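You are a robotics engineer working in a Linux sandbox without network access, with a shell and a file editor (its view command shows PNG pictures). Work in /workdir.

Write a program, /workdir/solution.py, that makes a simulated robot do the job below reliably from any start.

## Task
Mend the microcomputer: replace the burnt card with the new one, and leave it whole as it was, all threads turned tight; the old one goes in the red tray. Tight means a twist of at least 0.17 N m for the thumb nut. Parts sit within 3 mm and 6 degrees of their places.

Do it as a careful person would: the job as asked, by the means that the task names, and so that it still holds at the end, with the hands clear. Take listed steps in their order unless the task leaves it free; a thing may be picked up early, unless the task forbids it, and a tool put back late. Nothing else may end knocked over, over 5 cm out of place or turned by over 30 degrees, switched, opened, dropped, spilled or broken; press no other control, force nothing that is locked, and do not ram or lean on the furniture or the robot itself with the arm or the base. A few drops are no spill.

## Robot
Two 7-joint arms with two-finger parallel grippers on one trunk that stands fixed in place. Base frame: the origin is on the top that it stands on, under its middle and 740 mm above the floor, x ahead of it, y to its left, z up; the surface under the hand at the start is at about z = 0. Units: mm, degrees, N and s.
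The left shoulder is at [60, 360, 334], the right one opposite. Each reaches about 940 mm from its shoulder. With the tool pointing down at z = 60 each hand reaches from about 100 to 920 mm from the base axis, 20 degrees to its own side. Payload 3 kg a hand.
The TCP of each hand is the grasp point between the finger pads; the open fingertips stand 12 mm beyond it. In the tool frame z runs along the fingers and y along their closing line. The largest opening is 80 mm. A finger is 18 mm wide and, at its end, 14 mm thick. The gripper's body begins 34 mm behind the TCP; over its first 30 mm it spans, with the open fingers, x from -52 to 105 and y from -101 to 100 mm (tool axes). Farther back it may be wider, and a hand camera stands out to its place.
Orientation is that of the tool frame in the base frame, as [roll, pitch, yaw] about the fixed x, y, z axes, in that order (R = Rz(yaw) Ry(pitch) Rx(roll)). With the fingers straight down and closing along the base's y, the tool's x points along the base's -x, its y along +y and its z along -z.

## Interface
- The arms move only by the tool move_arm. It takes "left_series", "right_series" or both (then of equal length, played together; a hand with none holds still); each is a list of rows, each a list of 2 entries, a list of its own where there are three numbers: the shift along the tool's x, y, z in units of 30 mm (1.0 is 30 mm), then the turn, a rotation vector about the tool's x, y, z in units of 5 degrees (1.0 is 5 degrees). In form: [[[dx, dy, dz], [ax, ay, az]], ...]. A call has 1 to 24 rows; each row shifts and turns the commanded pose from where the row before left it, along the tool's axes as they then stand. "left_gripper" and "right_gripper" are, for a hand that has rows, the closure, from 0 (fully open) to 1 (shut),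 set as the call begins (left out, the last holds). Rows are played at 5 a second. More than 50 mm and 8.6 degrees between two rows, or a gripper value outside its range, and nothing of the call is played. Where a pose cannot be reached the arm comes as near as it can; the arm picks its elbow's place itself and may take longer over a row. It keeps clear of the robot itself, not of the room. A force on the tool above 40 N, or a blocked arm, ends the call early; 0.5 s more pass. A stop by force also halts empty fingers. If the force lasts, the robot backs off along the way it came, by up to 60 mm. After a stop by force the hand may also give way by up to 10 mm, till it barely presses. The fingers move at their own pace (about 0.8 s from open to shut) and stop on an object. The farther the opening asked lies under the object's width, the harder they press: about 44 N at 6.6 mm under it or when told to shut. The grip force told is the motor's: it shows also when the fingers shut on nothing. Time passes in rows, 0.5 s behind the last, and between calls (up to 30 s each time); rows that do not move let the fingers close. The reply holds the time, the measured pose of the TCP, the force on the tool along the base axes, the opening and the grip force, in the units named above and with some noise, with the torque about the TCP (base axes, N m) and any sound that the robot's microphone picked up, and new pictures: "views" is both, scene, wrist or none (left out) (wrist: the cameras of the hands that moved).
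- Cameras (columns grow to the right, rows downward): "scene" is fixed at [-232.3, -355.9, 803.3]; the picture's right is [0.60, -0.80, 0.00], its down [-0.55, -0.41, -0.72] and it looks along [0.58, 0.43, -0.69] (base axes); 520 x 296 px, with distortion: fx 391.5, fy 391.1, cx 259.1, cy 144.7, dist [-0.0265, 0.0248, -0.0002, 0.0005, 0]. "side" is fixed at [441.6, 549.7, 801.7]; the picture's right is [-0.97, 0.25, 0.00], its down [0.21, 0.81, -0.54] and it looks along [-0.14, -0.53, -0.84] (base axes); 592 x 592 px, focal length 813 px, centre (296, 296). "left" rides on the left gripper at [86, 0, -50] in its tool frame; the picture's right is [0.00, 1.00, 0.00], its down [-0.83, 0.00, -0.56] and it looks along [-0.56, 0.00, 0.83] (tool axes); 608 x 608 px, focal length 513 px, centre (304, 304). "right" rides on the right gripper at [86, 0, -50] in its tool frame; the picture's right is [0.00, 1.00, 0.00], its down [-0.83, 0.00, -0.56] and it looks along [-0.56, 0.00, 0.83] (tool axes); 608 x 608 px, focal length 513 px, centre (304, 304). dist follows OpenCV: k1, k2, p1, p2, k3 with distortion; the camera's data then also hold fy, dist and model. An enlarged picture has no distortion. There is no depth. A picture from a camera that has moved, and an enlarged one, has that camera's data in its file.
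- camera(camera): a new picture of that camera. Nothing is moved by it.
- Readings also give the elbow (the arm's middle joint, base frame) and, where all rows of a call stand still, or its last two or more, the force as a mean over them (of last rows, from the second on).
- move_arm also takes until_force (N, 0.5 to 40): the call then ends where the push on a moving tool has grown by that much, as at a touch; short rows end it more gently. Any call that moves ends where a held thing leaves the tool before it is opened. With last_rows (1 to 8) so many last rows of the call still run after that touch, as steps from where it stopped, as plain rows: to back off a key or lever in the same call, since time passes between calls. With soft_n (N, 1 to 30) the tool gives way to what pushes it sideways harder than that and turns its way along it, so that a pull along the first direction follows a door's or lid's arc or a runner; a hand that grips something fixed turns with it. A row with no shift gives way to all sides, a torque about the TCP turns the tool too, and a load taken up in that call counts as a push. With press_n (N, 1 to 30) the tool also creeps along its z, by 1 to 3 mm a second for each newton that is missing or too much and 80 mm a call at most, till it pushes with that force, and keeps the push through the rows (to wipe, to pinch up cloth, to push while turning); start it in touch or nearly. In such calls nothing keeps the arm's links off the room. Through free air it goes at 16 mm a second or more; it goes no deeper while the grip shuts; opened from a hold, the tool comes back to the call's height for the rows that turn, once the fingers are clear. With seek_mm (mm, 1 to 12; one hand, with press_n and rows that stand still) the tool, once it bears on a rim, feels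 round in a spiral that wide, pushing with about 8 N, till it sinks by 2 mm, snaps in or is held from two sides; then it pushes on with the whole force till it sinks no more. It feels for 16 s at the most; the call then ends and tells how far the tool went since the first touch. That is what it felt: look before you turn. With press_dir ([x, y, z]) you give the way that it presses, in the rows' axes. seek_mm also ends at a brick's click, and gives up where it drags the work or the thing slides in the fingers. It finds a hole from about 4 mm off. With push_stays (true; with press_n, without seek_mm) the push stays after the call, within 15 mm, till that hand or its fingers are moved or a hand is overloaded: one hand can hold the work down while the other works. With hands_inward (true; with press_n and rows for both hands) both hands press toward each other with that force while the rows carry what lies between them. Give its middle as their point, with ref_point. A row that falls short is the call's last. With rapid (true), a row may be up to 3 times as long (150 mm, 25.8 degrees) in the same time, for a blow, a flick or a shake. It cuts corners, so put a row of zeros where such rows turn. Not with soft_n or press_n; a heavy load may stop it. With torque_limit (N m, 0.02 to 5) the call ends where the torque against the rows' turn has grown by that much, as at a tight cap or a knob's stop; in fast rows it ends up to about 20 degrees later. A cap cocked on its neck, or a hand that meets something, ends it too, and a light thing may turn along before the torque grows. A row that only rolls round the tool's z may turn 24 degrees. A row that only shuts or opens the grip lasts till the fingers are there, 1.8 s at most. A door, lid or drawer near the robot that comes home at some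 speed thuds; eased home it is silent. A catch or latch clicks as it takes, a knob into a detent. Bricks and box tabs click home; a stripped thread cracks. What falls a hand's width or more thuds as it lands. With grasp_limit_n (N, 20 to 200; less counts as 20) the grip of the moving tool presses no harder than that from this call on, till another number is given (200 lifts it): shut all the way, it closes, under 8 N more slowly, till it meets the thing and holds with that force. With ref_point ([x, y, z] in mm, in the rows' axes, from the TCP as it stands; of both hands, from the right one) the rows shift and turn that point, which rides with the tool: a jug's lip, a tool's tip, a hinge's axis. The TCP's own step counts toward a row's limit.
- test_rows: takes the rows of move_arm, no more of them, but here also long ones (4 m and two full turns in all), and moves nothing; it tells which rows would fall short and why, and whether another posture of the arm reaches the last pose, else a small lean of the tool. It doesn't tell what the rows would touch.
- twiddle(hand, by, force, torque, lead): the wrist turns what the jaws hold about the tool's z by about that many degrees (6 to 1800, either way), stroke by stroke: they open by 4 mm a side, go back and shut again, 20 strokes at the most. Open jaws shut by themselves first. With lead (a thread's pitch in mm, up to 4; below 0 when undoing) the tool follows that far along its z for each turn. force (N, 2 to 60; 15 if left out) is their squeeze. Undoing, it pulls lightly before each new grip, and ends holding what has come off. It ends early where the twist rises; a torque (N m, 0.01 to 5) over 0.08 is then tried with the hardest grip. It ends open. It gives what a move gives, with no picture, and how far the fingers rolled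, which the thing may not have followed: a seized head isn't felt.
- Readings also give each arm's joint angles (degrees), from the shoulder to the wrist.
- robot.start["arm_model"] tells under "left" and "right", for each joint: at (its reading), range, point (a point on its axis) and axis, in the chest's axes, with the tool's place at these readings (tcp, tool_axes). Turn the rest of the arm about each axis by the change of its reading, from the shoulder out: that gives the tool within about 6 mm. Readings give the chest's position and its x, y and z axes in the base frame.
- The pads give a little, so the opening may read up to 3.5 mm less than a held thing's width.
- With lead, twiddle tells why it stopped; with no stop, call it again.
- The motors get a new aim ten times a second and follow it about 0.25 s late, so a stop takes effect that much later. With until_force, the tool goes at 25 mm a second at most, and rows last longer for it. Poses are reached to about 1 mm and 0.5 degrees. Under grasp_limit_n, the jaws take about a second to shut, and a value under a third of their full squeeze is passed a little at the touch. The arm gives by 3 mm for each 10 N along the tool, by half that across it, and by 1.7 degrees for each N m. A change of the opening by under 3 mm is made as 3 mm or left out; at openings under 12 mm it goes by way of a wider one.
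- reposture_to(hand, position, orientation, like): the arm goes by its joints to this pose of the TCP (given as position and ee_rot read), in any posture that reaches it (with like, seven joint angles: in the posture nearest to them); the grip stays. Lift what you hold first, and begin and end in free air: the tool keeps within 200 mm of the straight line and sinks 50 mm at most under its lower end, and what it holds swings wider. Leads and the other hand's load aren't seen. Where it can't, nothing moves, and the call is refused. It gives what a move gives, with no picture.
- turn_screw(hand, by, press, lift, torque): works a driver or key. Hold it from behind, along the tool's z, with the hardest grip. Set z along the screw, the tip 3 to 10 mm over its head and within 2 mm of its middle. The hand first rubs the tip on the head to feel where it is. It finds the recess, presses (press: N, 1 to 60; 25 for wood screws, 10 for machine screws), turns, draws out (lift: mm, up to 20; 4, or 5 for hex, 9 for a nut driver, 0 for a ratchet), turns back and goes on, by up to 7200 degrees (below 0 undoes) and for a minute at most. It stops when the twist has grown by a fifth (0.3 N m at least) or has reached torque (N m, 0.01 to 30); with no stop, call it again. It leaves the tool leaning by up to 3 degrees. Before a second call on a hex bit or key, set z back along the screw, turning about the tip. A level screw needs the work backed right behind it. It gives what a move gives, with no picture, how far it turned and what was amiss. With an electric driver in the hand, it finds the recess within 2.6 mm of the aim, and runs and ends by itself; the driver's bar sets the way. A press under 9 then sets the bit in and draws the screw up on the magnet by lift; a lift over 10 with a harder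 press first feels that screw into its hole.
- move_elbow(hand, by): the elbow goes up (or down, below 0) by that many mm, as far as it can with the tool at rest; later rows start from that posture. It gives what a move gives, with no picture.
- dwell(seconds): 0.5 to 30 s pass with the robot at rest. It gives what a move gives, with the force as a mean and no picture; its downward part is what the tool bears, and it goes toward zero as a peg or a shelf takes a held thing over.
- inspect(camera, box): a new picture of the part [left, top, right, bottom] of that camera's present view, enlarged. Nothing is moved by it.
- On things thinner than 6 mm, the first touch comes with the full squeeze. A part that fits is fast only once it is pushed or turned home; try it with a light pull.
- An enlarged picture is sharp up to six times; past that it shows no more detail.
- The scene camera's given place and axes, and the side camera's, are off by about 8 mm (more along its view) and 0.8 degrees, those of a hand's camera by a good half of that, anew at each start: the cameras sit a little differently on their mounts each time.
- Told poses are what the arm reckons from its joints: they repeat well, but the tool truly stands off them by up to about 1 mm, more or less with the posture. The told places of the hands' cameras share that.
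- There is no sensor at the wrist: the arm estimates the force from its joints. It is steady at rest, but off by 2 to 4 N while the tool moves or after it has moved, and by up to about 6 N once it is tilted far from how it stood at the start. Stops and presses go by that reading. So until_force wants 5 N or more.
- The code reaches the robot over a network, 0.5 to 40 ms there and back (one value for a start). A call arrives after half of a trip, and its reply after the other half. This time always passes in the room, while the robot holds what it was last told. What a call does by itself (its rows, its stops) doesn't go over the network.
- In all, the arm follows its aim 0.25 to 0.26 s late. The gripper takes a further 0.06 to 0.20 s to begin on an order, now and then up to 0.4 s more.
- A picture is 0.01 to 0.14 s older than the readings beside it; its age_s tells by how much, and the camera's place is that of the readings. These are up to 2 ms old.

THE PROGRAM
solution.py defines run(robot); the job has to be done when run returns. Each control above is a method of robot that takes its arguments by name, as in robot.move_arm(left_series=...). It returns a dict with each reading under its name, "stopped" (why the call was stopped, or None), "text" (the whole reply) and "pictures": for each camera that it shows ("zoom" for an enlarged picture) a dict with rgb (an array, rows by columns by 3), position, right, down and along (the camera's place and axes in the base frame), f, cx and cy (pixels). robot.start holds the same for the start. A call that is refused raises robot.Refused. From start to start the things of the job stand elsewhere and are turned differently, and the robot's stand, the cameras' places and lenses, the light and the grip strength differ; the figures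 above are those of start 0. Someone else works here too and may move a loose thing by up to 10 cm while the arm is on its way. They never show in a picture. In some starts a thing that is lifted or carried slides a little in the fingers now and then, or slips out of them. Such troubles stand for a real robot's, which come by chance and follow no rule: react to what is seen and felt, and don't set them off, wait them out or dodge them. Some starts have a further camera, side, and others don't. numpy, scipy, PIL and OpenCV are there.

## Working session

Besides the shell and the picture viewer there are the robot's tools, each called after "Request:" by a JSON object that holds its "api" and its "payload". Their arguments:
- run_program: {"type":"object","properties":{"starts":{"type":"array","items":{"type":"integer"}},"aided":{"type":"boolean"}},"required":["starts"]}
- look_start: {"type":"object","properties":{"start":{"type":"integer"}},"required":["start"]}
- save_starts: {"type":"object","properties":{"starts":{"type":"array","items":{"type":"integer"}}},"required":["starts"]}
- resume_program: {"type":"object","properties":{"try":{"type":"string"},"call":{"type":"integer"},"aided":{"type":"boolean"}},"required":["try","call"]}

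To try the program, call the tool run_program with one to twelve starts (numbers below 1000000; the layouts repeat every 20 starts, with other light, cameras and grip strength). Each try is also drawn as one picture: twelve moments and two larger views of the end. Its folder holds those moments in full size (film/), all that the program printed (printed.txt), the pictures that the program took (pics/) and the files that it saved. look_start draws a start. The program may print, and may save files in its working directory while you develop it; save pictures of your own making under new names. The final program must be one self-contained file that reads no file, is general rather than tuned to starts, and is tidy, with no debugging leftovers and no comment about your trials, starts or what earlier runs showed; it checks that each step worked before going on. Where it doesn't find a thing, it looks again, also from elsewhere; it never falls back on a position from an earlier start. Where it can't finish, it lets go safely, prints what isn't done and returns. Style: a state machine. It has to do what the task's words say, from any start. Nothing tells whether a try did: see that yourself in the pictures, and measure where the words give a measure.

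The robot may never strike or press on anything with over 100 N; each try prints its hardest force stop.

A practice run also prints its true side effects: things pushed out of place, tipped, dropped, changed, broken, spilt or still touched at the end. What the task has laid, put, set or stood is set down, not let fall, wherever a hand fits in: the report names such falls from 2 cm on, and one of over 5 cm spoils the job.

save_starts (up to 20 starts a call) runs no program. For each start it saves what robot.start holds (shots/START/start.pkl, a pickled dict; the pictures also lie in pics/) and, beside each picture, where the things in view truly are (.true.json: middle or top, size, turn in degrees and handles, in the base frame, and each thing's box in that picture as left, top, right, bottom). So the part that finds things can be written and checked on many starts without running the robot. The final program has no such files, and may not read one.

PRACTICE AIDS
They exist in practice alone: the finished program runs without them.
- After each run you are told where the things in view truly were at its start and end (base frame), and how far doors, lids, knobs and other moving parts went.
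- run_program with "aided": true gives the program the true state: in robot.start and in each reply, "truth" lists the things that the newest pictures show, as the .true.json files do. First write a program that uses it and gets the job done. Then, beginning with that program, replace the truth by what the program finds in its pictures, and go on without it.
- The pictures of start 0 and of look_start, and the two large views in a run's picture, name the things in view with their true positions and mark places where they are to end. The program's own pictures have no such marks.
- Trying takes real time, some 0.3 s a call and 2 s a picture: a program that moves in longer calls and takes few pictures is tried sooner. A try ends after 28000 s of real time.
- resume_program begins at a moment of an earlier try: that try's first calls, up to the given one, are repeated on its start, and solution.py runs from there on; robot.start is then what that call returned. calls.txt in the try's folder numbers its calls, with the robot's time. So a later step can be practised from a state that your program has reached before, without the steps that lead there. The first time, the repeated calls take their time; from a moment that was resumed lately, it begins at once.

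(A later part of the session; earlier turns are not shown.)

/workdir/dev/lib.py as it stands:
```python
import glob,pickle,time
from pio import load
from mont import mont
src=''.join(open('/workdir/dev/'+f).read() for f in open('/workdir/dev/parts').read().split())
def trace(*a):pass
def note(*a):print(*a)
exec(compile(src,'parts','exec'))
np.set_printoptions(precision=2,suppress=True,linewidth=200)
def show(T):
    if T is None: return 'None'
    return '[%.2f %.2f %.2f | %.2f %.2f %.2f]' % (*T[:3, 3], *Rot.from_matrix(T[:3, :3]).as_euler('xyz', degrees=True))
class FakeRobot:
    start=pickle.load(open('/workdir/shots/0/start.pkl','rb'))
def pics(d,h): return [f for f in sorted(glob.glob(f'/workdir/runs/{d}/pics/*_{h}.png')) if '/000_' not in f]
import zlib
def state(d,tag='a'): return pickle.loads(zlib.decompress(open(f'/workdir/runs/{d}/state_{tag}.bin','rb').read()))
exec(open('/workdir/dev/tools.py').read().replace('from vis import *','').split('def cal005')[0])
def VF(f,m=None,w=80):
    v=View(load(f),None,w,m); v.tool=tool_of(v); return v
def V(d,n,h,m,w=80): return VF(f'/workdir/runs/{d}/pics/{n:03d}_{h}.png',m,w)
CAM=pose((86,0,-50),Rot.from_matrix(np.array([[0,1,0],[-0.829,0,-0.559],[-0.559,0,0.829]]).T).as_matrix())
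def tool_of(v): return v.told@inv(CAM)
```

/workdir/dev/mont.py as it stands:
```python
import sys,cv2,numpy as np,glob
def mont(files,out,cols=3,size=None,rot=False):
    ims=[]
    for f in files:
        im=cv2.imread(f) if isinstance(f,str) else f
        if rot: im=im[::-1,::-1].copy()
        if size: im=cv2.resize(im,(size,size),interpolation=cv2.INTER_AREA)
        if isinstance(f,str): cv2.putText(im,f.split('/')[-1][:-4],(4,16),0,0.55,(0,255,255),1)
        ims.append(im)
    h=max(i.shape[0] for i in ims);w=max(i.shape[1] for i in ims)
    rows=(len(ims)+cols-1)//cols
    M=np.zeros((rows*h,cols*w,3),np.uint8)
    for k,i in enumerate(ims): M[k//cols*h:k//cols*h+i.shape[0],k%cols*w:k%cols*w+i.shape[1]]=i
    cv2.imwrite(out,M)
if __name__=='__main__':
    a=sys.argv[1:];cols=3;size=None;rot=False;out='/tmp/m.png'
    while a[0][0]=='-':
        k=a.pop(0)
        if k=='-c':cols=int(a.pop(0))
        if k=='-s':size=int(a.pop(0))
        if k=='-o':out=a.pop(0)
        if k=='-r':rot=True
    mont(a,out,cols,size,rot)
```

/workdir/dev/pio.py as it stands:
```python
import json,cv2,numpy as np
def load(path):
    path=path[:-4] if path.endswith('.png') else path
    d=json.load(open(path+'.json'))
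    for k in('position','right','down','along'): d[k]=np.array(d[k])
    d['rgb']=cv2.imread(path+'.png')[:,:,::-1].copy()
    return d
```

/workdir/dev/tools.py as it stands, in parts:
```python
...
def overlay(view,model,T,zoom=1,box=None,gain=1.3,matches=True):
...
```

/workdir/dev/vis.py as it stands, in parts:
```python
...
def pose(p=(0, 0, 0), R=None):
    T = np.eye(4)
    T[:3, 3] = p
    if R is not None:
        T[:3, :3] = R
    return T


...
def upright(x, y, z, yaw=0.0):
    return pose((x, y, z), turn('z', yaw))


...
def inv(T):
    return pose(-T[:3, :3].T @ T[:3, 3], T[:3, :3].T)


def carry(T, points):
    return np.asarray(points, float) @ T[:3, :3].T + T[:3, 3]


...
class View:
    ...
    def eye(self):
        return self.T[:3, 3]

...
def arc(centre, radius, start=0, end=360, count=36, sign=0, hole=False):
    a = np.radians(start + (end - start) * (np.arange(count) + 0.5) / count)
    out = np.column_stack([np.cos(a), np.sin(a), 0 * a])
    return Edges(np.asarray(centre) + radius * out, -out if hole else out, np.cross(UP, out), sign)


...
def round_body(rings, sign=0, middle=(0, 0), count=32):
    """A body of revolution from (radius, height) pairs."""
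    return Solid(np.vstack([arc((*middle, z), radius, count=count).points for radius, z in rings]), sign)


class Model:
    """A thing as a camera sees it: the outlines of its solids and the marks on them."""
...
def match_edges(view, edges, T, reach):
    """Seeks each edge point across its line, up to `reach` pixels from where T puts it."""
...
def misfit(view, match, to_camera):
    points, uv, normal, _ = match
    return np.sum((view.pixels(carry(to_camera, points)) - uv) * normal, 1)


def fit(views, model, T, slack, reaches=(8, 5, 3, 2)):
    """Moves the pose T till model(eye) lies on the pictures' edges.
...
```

View /tmp/m.png

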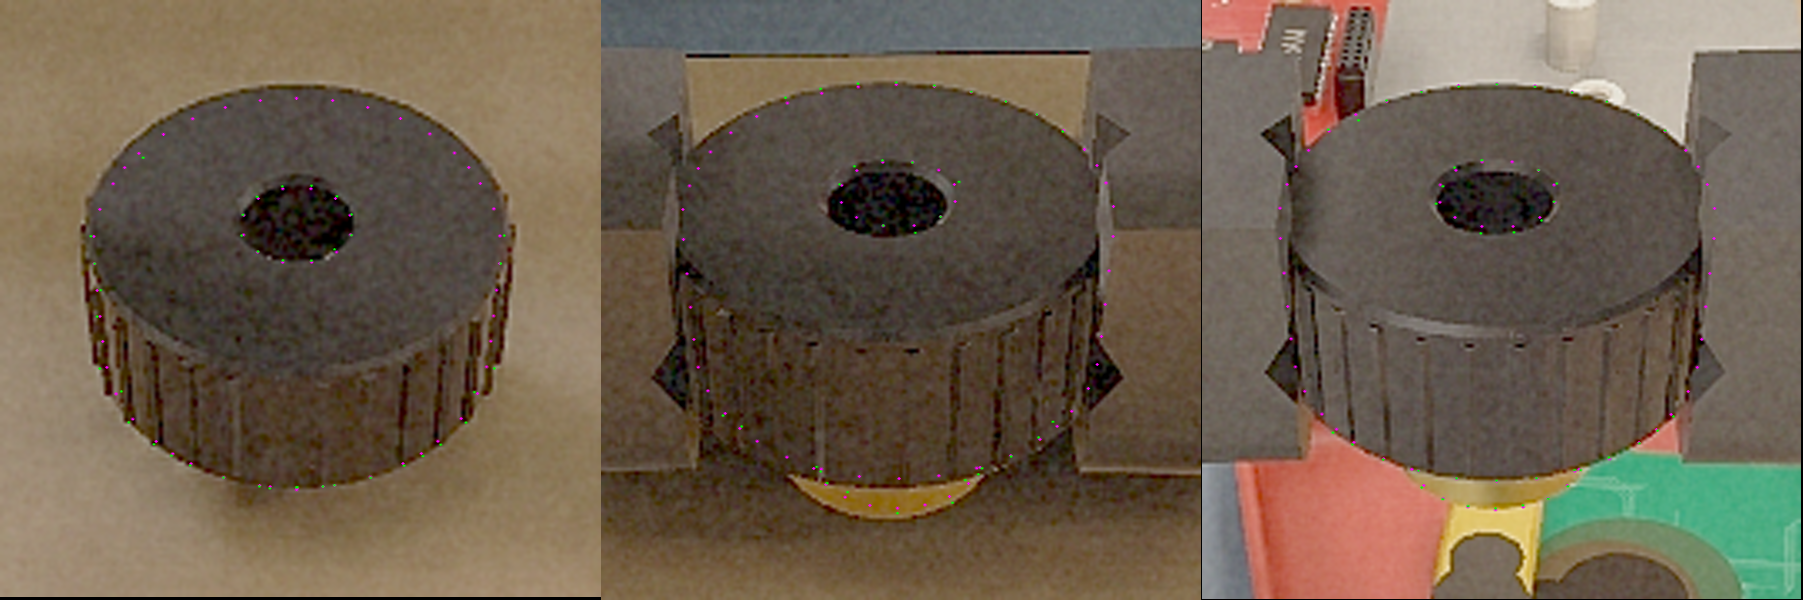

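```bash
cd /workdir/dev; cat > /tmp/a.py <<'E'
import sys; sys.path.insert(0,'/workdir/dev')
from lib import *
S=state('009_start20');mL,mR=S['_mounts'];cage=S['cage']
def nut(R=12.2,Rt=11.6,h=12.,rc=6.5,Rb=11.6,H=17):
    return Model([round_body([(Rt,0),(R,-1.2),(R,-h+1.2),(Rb,-h)],-1),round_body([(rc,-h),(rc,-H)],0,count=20)],[arc((0,0,0.05),3.2,count=12,hole=True,sign=1)])
views=[V('011_start20',n,'left',mL,w) for n,w in ((329,40),(331,40),(334,22.8))]
T0=upright(156,-80,17)
res=[]
import itertools
for R,Rt,h,Rb in itertools.product((12,12.3,12.6),(11.5,12),(11,12,13),(11.5,12)):
    m=nut(R=R,Rt=Rt,h=h,Rb=Rb)
    T,sh=fit(views[:2],m,T0,(3,3,0,0,0,0),(10,6,3))
    e=np.concatenate([misfit(v,match_edges(v,m(carry(inv(T),v.eye)),T,4),inv(v.T)@T) for v in views[:2]])
    res.append((np.abs(e).mean().round(2),R,Rt,h,Rb,show(T),round(sh,2)))
for r in sorted(res)[:6]:print(r)
_,R,Rt,h,Rb,_,_=sorted(res)[0]
ims=[]
m=nut(R=R,Rt=Rt,h=h,Rb=Rb)
for v in views[1:]:
    T,sh=fit([v],m,T0,(3,3,0,0,0,0));print(show(T),sh);ims.append(overlay(v,m,T,box='auto',gain=2.2))
v=V('011_start20',339,'left',mL,22.8)
T,sh=fit([v],m,pose(v.tool[:3,3]+[0,0,2]),(2,2,2,0,0,0));print(show(inv(v.tool)@T),sh);ims.append(overlay(v,m,T,box='auto',gain=2.2))
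mont(ims,'/tmp/m.png',3)
E
python /tmp/a.py
```

```text
(np.float64(0.87), 12.6, 11.5, 11, 12, '[155.77 -79.64 17.00 | 0.00 0.00 0.00]', np.float64(0.64))
(np.float64(0.91), 12.6, 11.5, 11, 11.5, '[155.63 -79.63 17.00 | 0.00 0.00 0.00]', np.float64(0.64))
(np.float64(0.95), 12.6, 12, 11, 11.5, '[155.49 -79.62 17.00 | 0.00 0.00 0.00]', np.float64(0.58))
(np.float64(0.96), 12.6, 11.5, 12, 11.5, '[156.19 -79.68 17.00 | 0.00 0.00 0.00]', np.float64(0.58))
(np.float64(0.97), 12.6, 12, 11, 12, '[155.77 -79.66 17.00 | 0.00 0.00 0.00]', np.float64(0.61))
(np.float64(1.04), 12.6, 12, 12, 11.5, '[156.15 -79.69 17.00 | 0.00 0.00 0.00]', np.float64(0.6))
[155.66 -79.55 17.00 | 0.00 0.00 0.00] 0.7321428571428571
[155.93 -79.11 17.00 | 0.00 0.00 0.00] 0.625
[-1.74 0.02 -0.60 | -179.51 0.01 90.08] 0.625
```

View /tmp/m.png

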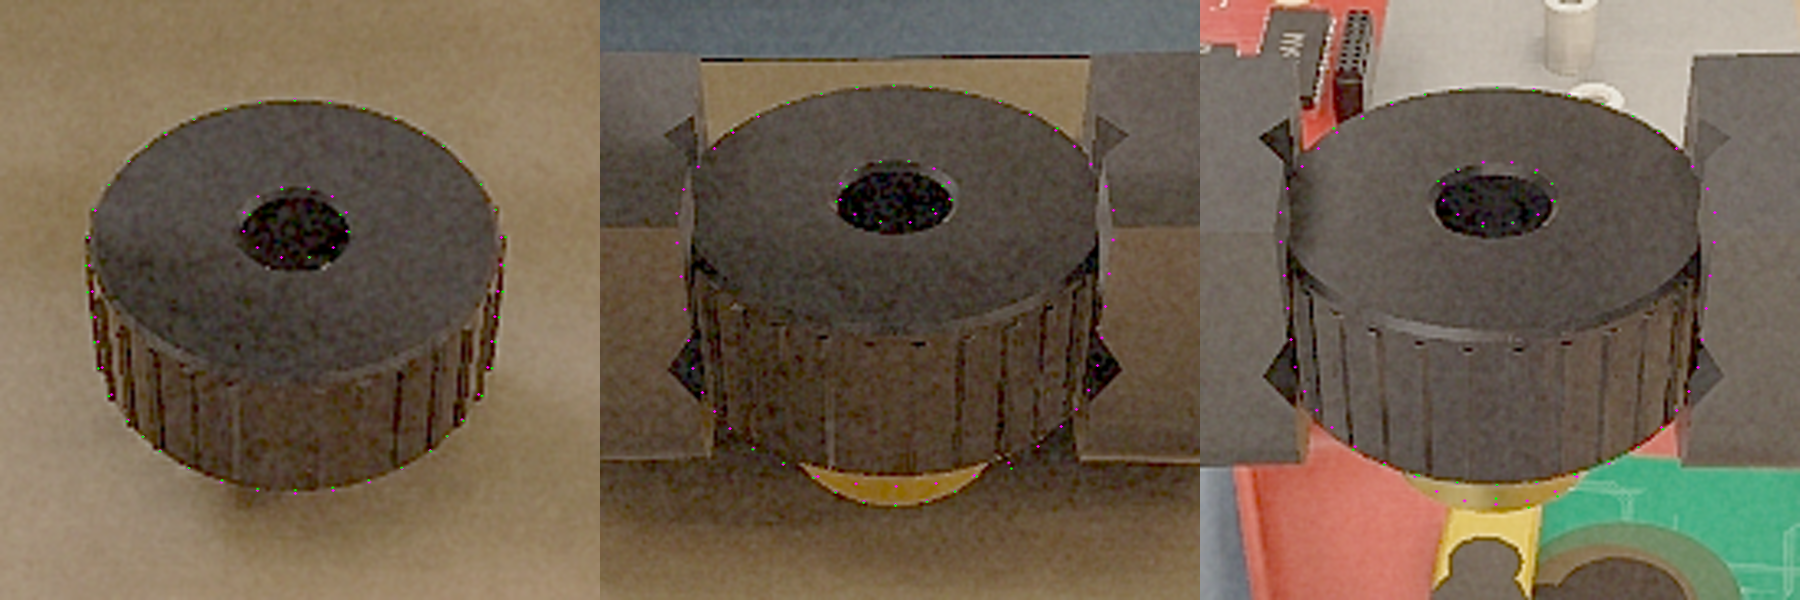

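```bash
cd /workdir/dev; cat > /tmp/a.py <<'E'
import sys; sys.path.insert(0,'/workdir/dev')
from lib import *
from scipy.optimize import minimize
S=state('009_start20');mL,mR=S['_mounts'];cage=S['cage']
def nut(p):
    Rt,R,R2,Rb,h,rc=p
    return Model([round_body([(Rt,0),(R,-1.),(R2,-h+.8),(Rb,-h)],-1),round_body([(rc,-h),(rc,-17)],0,count=24)])
views=[V('011_start20',n,'left',mL,w) for n,w in ((329,40),(331,40),(334,22.8),(339,22.8))]
hand=inv(views[2].tool)
def cost(x):
    m=nut(x[:6]);c=0
    Ts=[upright(x[6],x[7],17),upright(x[6],x[7],17),upright(x[8],x[9],17)]
    Ts.append(views[3].tool@hand@Ts[2])
    for v,T in zip(views,Ts):
        mt=match_edges(v,m(carry(inv(T),v.eye)),T,4)
        e=misfit(v,mt,inv(v.T)@T);c+=(np.log1p((e/.7)**2).sum()+3*(mt[3]-len(e)))/mt[3]
    return c
x=np.array([11.5,12.3,12.4,12,11,7.3,155.7,-79.6,156,-79.2])
r=minimize(cost,x,method='Powell',options=dict(maxfev=1500,xtol=.02,ftol=1e-3,direc=np.eye(10)*.15));print(r.x,r.fun,cost(x))
m=nut(r.x[:6])
for v in views[2:]:
  for d in ((0,0,0),(1.5,0,0),(0,0,-1.5)):
    T,sh=fit([v],m,pose(v.tool[:3,3]+[0,0,2.1]+d),(2,2,2,0,0,0),(12,6,3,2));print(show(inv(v.tool)@T),sh)
E
python /tmp/a.py
```

```text
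[ 11.48  12.76  12.55   9.95  10.75   0.32 155.6  -79.67 156.06 -79.08] 2.0332963941265714 5.945748533746727
[0.14 0.32 -1.66 | 179.69 -0.54 179.84] 0.85
[0.11 0.32 -1.64 | 179.69 -0.54 179.84] 0.85
[0.09 0.33 -1.63 | 179.69 -0.54 179.84] 0.85
[0.10 0.23 -1.61 | -179.51 0.01 90.08] 0.95
[0.10 0.24 -1.61 | -179.51 0.01 90.08] 0.95
[0.08 0.23 -1.60 | -179.51 0.01 90.08] 0.95
```

```bash
cd /workdir/dev && ls -la && cat build.sh parts && cat vis.py
```

```text
total 168
drwxr-xr-x 2 agent agent  4096 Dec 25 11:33 .
drwxr-xr-x 8 agent agent  4096 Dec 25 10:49 ..
-rw-r--r-- 1 agent agent  6341 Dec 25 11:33 arm.py
-rw-r--r-- 1 agent agent  2286 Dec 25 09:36 base.py
-rwxr-xr-x 1 agent agent   254 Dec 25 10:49 build.sh
-rw-r--r-- 1 agent agent  3012 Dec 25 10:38 dbg.py
-rw-r--r-- 1 agent agent   814 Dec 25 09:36 e1.py
-rw-r--r-- 1 agent agent  3390 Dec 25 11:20 e10.py
-rw-r--r-- 1 agent agent   985 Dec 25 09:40 e2.py
-rw-r--r-- 1 agent agent  1623 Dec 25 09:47 e3.py
-rw-r--r-- 1 agent agent  2659 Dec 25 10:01 e4.py
-rw-r--r-- 1 agent agent  3117 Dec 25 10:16 e5.py
-rw-r--r-- 1 agent agent   898 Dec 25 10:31 e6.py
-rw-r--r-- 1 agent agent  5103 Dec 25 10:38 e7.py
-rw-r--r-- 1 agent agent  7248 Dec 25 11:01 e8.py
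-rw-r--r-- 1 agent agent  2590 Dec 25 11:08 e9.py
-rw-r--r-- 1 agent agent  2274 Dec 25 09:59 kin.py
-rwxr-xr-x 1 agent agent   314 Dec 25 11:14 lg.sh
-rw-r--r-- 1 agent agent  1184 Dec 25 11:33 lib.py
-rw-r--r-- 1 agent agent   957 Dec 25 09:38 mont.py
-rw-r--r-- 1 agent agent    22 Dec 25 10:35 parts
-rw-r--r-- 1 agent agent   270 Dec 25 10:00 pio.py
-rw-r--r-- 1 agent agent  6533 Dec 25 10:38 room.py
-rw-r--r-- 1 agent agent   621 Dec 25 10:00 t1.py
-rw-r--r-- 1 agent agent   539 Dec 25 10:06 t2.py
-rw-r--r-- 1 agent agent  1251 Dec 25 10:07 t3.py
-rw-r--r-- 1 agent agent  2596 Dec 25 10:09 t4.py
-rw-r--r-- 1 agent agent   705 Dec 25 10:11 t5.py
-rw-r--r-- 1 agent agent   500 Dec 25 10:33 t6.py
-rw-r--r-- 1 agent agent  1445 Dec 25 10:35 t7.py
-rw-r--r-- 1 agent agent  2236 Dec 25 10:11 tools.py
-rw-r--r-- 1 agent agent 14426 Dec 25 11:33 vis.py
-rw-r--r-- 1 agent agent 11479 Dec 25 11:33 vis_old.py
#!/bin/bash
# build.sh main.py [state.bin]
cd /workdir/dev
P=$(cat parts)
cat vis.py dbg.py ${P#vis.py } $1 > ../solution.py
if [ -n "$2" ]; then echo "BLOB = '$(base64 -w0 $2)'" >> ../solution.py; fi
cd /tmp && python -m py_compile /workdir/solution.py
vis.py arm.py room.py
from functools import cached_property

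import cv2
import numpy as np
from scipy.optimize import least_squares
from scipy.spatial import ConvexHull
from scipy.spatial.transform import Rotation as Rot

UP = np.array([0.0, 0.0, 1.0])


def pose(p=(0, 0, 0), R=None):
    T = np.eye(4)
    T[:3, 3] = p
    if R is not None:
        T[:3, :3] = R
    return T


def turn(axis, degrees):
    return Rot.from_euler(axis, degrees, degrees=True).as_matrix()


def upright(x, y, z, yaw=0.0):
    return pose((x, y, z), turn('z', yaw))


def nudge(v):
    """Pose from three shifts (mm) and a rotation vector (degrees)."""
    return pose(v[:3], Rot.from_rotvec(np.radians(v[3:])).as_matrix())


def inv(T):
    return pose(-T[:3, :3].T @ T[:3, 3], T[:3, :3].T)


def carry(T, points):
    return np.asarray(points, float) @ T[:3, :3].T + T[:3, 3]


def yaw_of(T):
    return np.degrees(np.arctan2(T[1, 0], T[0, 0]))


def tilt_of(T):
    return np.degrees(np.arccos(np.clip(T[2, 2], -1, 1)))


def wrap(angle, period=360.0):
    return (angle + period / 2) % period - period / 2


class View:
    """A hand camera's picture; `mount` corrects the camera's told pose."""

    def __init__(self, picture, tool, opening, mount=None):
        self.tool, self.opening = tool, opening
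        self.rgb = np.asarray(picture['rgb'], np.float32)
        self.f = picture['f']
        self.centre = np.array([picture['cx'], picture['cy']]) - 0.5
        axes = np.column_stack([picture['right'], picture['down'], picture['along']])
        self.told = pose(picture['position'], Rot.from_matrix(axes).as_matrix())
        self.T = self.told if mount is None else self.told @ mount
        self.smooth = cv2.GaussianBlur(self.rgb, (0, 0), 0.6)

    @property
    def eye(self):
        return self.T[:3, 3]

    def pixels(self, local):
        return self.f * local[..., :2] / np.maximum(local[..., 2:], 1e-3) + self.centre

    def project(self, points):
        return self.pixels(carry(inv(self.T), points))

    def shows(self, uv, margin=0):
        h, w = self.rgb.shape[:2]
        return np.all((uv >= margin) & (uv <= np.array([w, h]) - 1 - margin), axis=-1)

    def unhidden(self, points):
        """True where the hand's own fingers do not hide a point."""
        local, eye = carry(inv(self.tool), points), carry(inv(self.tool), self.eye)
        hidden = False
        for side in (-1, 1):
            flip, shift = np.array([1, side, 1]), np.array([0, self.opening / 2, 0])
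            hidden = hidden | FINGER.hides(local * flip - shift, eye * flip - shift)
        return ~hidden

    @cached_property
    def hues(self):
        """Red against blue and green against both, as logarithms: these hardly change in shadow."""
        r, g, b = np.moveaxis(np.log(cv2.GaussianBlur(self.rgb, (0, 0), 1.0) + 2), -1, 0)
        return np.dstack([r - b, 2 * g - r - b])

    def on_plane(self, uv, z):
        uv = np.asarray(uv, float)
        rays = np.concatenate([(uv - self.centre) / self.f, np.ones(uv.shape[:-1] + (1,))], -1)
        rays = rays @ self.T[:3, :3].T
        return self.eye + rays * ((z - self.eye[2]) / rays[..., 2:])

    def sample(self, image, uv):
        uv = uv.astype(np.float32)
        return cv2.remap(image, uv[..., 0], uv[..., 1], cv2.INTER_LINEAR, borderMode=cv2.BORDER_REPLICATE)

    def plan(self, image, middle, z, half, cell):
        """The image laid on the level plane z (rows along x, columns along y)."""
        steps = np.arange(-half, half + cell / 2, cell)
        x, y = np.meshgrid(middle[0] + steps, middle[1] + steps, indexing='ij')
        points = np.stack([x, y, np.full_like(x, z)], -1)
        uv = self.project(points)
        return self.sample(image, uv), self.shows(uv), points


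class Edges:
    """Points on a thing's edges, with their directions.

    `side` points across each edge, out of the face that it bounds; `sign` is +1 where
    that face is brighter than what lies beyond, -1 where darker and 0 where unknown.
    """

    def __init__(self, points, side, along, sign=0):
        self.points = np.asarray(points, float).reshape(-1, 3)
        self.side = np.broadcast_to(np.asarray(side, float), self.points.shape)
        self.along = np.broadcast_to(np.asarray(along, float), self.points.shape)
        self.sign = np.broadcast_to(sign, len(self.points))

    def __add__(self, other):
        return Edges(*(np.concatenate([getattr(self, k), getattr(other, k)])
                       for k in ('points', 'side', 'along', 'sign')))

    def where(self, keep):
        return Edges(self.points[keep], self.side[keep], self.along[keep], self.sign[keep])

    def facing_away(self, eye):
        """Keeps the edges whose side wall is hidden from the eye."""
        return self.where(np.sum((eye - self.points) * self.side, 1) < 0)


def line(a, b, side, sign=0, step=2.0):
    a, b = np.array(a, float), np.array(b, float)
    length = np.linalg.norm(b - a)
    count = max(1, round(length / step))
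    return Edges(a + np.outer((np.arange(count) + 0.5) / count, b - a), side, (b - a) / length, sign)


def arc(centre, radius, start=0, end=360, count=36, sign=0, hole=False):
    a = np.radians(start + (end - start) * (np.arange(count) + 0.5) / count)
    out = np.column_stack([np.cos(a), np.sin(a), 0 * a])
    return Edges(np.asarray(centre) + radius * out, -out if hole else out, np.cross(UP, out), sign)


def joined(parts):
    parts = list(parts)
    return sum(parts[1:], parts[0])


class Solid:
    """A convex body."""

    def __init__(self, corners, sign=0):
        self.corners = np.asarray(corners, float)
        hull = ConvexHull(self.corners)
        self.planes = hull.equations
        lines, faces = [], []
        for (i, k), j in np.ndenumerate(hull.neighbors):
            m, n = self.planes[[i, j], :3]
            if i < j and m @ n < 0.9999:
                lines.append(line(*self.corners[np.delete(hull.simplices[i], k)], m + n, sign))
                faces += [(i, j)] * len(lines[-1].points)
        self.edges, self.faces = joined(lines), np.array(faces)

    def outline(self, eye):
        front = (self.planes @ np.r_[eye, 1] > 0)[self.faces]
        return self.edges.where(front[:, 0] != front[:, 1])

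    def hides(self, points, eye):
        """True where the body lies between a point and the eye."""
        start = points @ self.planes[:, :3].T + self.planes[:, 3] + 0.1
        end = self.planes @ np.r_[eye, 1] + 0.1
        share = start / np.where(start == end, 1e-9, start - end)
        enter = np.where(start > 0, np.where(end > 0, np.inf, share), 0).max(-1)
        return enter < np.where((start <= 0) & (end > 0), share, 1).min(-1)


def box(xs, ys, zs, bevel=0.0):
    """A box from three (low, high) pairs, with bevelled edges."""
    corners = np.array([(x, y, z) for x in xs for y in ys for z in zs], float)
    inward = np.sign(corners.mean(0) - corners) * bevel
    return Solid(np.vstack([corners + inward * (1 - axis) for axis in np.eye(3)]) if bevel else corners)


def round_body(rings, sign=0, middle=(0, 0), count=32):
    """A body of revolution from (radius, height) pairs."""
    return Solid(np.vstack([arc((*middle, z), radius, count=count).points for radius, z in rings]), sign)


class Model:
    """A thing as a camera sees it: the outlines of its solids and the marks on them."""

    def __init__(self, solids, marks=(), screens=()):
        self.solids, self.marks, self.screens = solids, list(marks), list(screens)

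    def __call__(self, eye):
        edges = joined([solid.outline(eye) for solid in self.solids] + self.marks)
        hidden = np.any([solid.hides(edges.points, eye) for solid in self.solids + self.screens], 0)
        return edges.where(~hidden)


FINGER = Solid([(x * s, y, z) for s in (-1, 1) for x, y, z in
                ((10.5, -1.5, 13.2), (10.5, 15, 13.2), (10.5, -1.5, -10), (13, 14, -36), (13, 45, -36))])


def match_edges(view, edges, T, reach):
    """Seeks each edge point across its line, up to `reach` pixels from where T puts it."""
    to_camera = inv(view.T) @ T
    uv = view.pixels(carry(to_camera, edges.points))
    along = view.pixels(carry(to_camera, edges.points + 0.1 * edges.along)) - uv
    along /= np.linalg.norm(along, axis=1, keepdims=True) + 1e-12
    normal = along[:, ::-1] * [1, -1]
    outward = view.pixels(carry(to_camera, edges.points + 0.1 * edges.side)) - uv
    normal *= np.where(np.sum(outward * normal, 1) < 0, -1, 1)[:, None]
    offsets = np.arange(-reach - 1.5, reach + 1.6, 0.5)
    across = uv[:, None] + offsets[None, :, None] * normal[:, None]
    profile = np.mean([view.sample(view.smooth, across + k * along[:, None]) for k in (-1.5, 0, 1.5)], 0)
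    fall = (profile[:, :-4] - profile[:, 4:]) / (profile.mean(1, keepdims=True) + 20)
    offsets = offsets[2:-2]
    strength = np.where(edges.sign[:, None] == 0, np.sqrt(np.mean(fall ** 2, 2)),
                        edges.sign[:, None] * fall.mean(2))
    inner = strength[:, 1:-1]
    peak = (inner >= strength[:, :-2]) & (inner > strength[:, 2:]) & (inner > 0.035)
    merit = np.where(peak, np.sqrt(np.abs(inner)) * np.exp(-0.7 * (offsets[1:-1] / reach) ** 2), 0)
    rows, best = np.arange(len(uv)), merit.argmax(1) + 1
    a, b, c = (strength[rows, best + k] for k in (-1, 0, 1))
    shift = offsets[best] + 0.25 * (a - c) / np.minimum(a - 2 * b + c, -1e-6)
    shown = view.shows(uv, 4) & view.unhidden(carry(T, edges.points))
    found = shown & (merit.max(1) > 0)
    return edges.points[found], (uv + shift[:, None] * normal)[found], normal[found], shown.sum()


def misfit(view, match, to_camera):
    points, uv, normal, _ = match
    return np.sum((view.pixels(carry(to_camera, points)) - uv) * normal, 1)


def fit(views, model, T, slack, reaches=(8, 5, 3, 2)):
    """Moves the pose T till model(eye) lies on the pictures' edges.

    `slack` holds the expected errors of T along and about its own axes (0: fixed).
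    Returns the pose and the share of edge points that agree with it.
    """
    slack = np.array(slack, float)
    free = slack > 0

    def posed(x):
        v = np.zeros(6)
        v[free] = x * slack[free]
        return T @ nudge(v)

    x, share = np.zeros(free.sum()), 0.0
    for reach in reaches:
        now = posed(x)
        matches = [match_edges(v, model(carry(inv(now), v.eye)), now, reach) for v in views]
        if sum(len(m[0]) for m in matches) < 12:
            return T, 0.0

        def errors(x):
            return np.concatenate([misfit(v, m, inv(v.T) @ posed(x)) for v, m in zip(views, matches)])

        scale = max(0.4, reach / 4)
        x = least_squares(lambda x: np.r_[softened(errors(x), scale), x], x, max_nfev=15).x
        share = np.sum(np.abs(errors(x)) < 1.0) / sum(m[3] for m in matches)
    return posed(x), share


def softened(errors, scale):
    """Residuals whose squares grow only logarithmically, so that stray edges count little."""
    return np.sign(errors) * np.sqrt(np.log1p((errors / scale) ** 2))


LID_TOP = 105.0
STUD_Y = 72.0
SLOTS = [(side * 27.0, 9.0 * k) for side in (-1, 1) for k in range(-6, 7)]
LID_EDGES = joined(
    [line((x - 9, y + s * 2.09, 0), (x + 9, y + s * 2.09, 0), (0, -s, 0), 0, 4.5) for x, y in SLOTS for s in (-1, 1)]
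    + [arc((x + s * 8.75, y, 0), 2, 45 - 90 * s, 135 - 90 * s, 2, 0, True) for x, y in SLOTS for s in (-1, 1)]
    + [line((s * 45, -76, 0), (s * 45, 76, 0), (s, 0, 0), 0, 3) for s in (-1, 1)]
    + [line((-39, s * 82, 0), (39, s * 82, 0), (0, s, 0), 0, 2) for s in (-1, 1)])
LID_SCREENS = [box((-8, 8), (-21, 21), (0, 24))] + [box((-13, 13), (y - 13, y + 13), (0, 18)) for y in (-STUD_Y, STUD_Y)]


def lid_model(eye):
    """The lid's edges; its frame lies in the middle of its top face, y through the holes."""
    edges = LID_EDGES.facing_away(eye)
    return edges.where(~np.any([screen.hides(edges.points, eye) for screen in LID_SCREENS], 0))


def slot_stencil(yaw, cell):
    steps = np.arange(-76, 76 + cell / 2, cell)
    grid = np.stack(np.meshgrid(steps, steps, indexing='ij'), -1) @ turn('z', yaw)[:2, :2]
    x, y = np.abs(grid[..., 0]), grid[..., 1]
    off = np.hypot(np.maximum(np.abs(x - 27) - 9, 0), y - 9 * np.clip(np.round(y / 9), -6, 6))
    inside = (x > 11) & (x < 43) & (np.abs(y) < 64)
    stencil = np.clip(off - 2, -0.7, 0.7)
    return ((stencil - stencil[inside].mean()) * inside).astype(np.float32), inside.astype(np.float32)


def spot_lid(view, middle, half, heights, yaws):
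    """Finds the lid's vent slots by correlation. Returns a score and a rough pose."""
    cell, best = 1.0, (0.0, None)
    shades = np.uint8(90 * np.log(view.smooth / 20 + 1))
    stencils = [(yaw, *slot_stencil(yaw, cell)) for yaw in yaws]
    for z in heights:
        flat, shown, points = view.plan(shades, middle, z, half + 76, cell)
        flat = -np.minimum(np.abs(np.float32(flat) - cv2.medianBlur(flat, 27)).max(2) / 90, 0.5)
        flat = (flat - cv2.blur(flat, (31, 31))) * shown
        for yaw, stencil, inside in stencils:
            energy = cv2.matchTemplate(flat * flat, inside, cv2.TM_CCORR) + 0.002 * inside.sum()
            score = cv2.matchTemplate(flat, stencil, cv2.TM_CCORR) / np.sqrt(energy) / np.linalg.norm(stencil)
            i, j = np.unravel_index(score.argmax(), score.shape)
            if score[i, j] > best[0]:
                best = (float(score[i, j]), pose(points[i + 76, j + 76], turn('z', yaw)))
    return best


def calibrate(views, lid):
    """Finds a hand camera's true mount from views of the closed lid, and the lid's pose."""
    matches, seen = [], []
    for view in views:
        score, rough = spot_lid(view, lid[:2, 3], 28, LID_TOP + np.arange(-16, 17, 4.0),
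                                yaw_of(lid) + np.arange(-3, 4, 1.5))
        if score < 0.35:
            return None
        T, share = fit([view], lid_model, rough, (3, 3, 3, 1, 1, 1), (6, 4, 3, 2, 2))
        if share < 0.5:
            return None
        matches.append(match_edges(view, lid_model(carry(inv(T), view.eye)), T, 2))
        seen.append(inv(view.T) @ T)

    def errors(x):
        mount, T = nudge(x[:6]), upright(x[6], x[7], LID_TOP, x[8])
        return np.concatenate([misfit(v, m, inv(v.told @ mount) @ T) for v, m in zip(views, matches)])

    x = np.r_[np.zeros(6), lid[:2, 3], yaw_of(lid)]
    prior = np.array([5, 5, 8, 0.5, 0.5, 0.5])
    x = least_squares(lambda x: np.r_[errors(x) / 2, x[:6] / prior], x).x
    return nudge(x[:6]), upright(x[6], x[7], LID_TOP, x[8])
```

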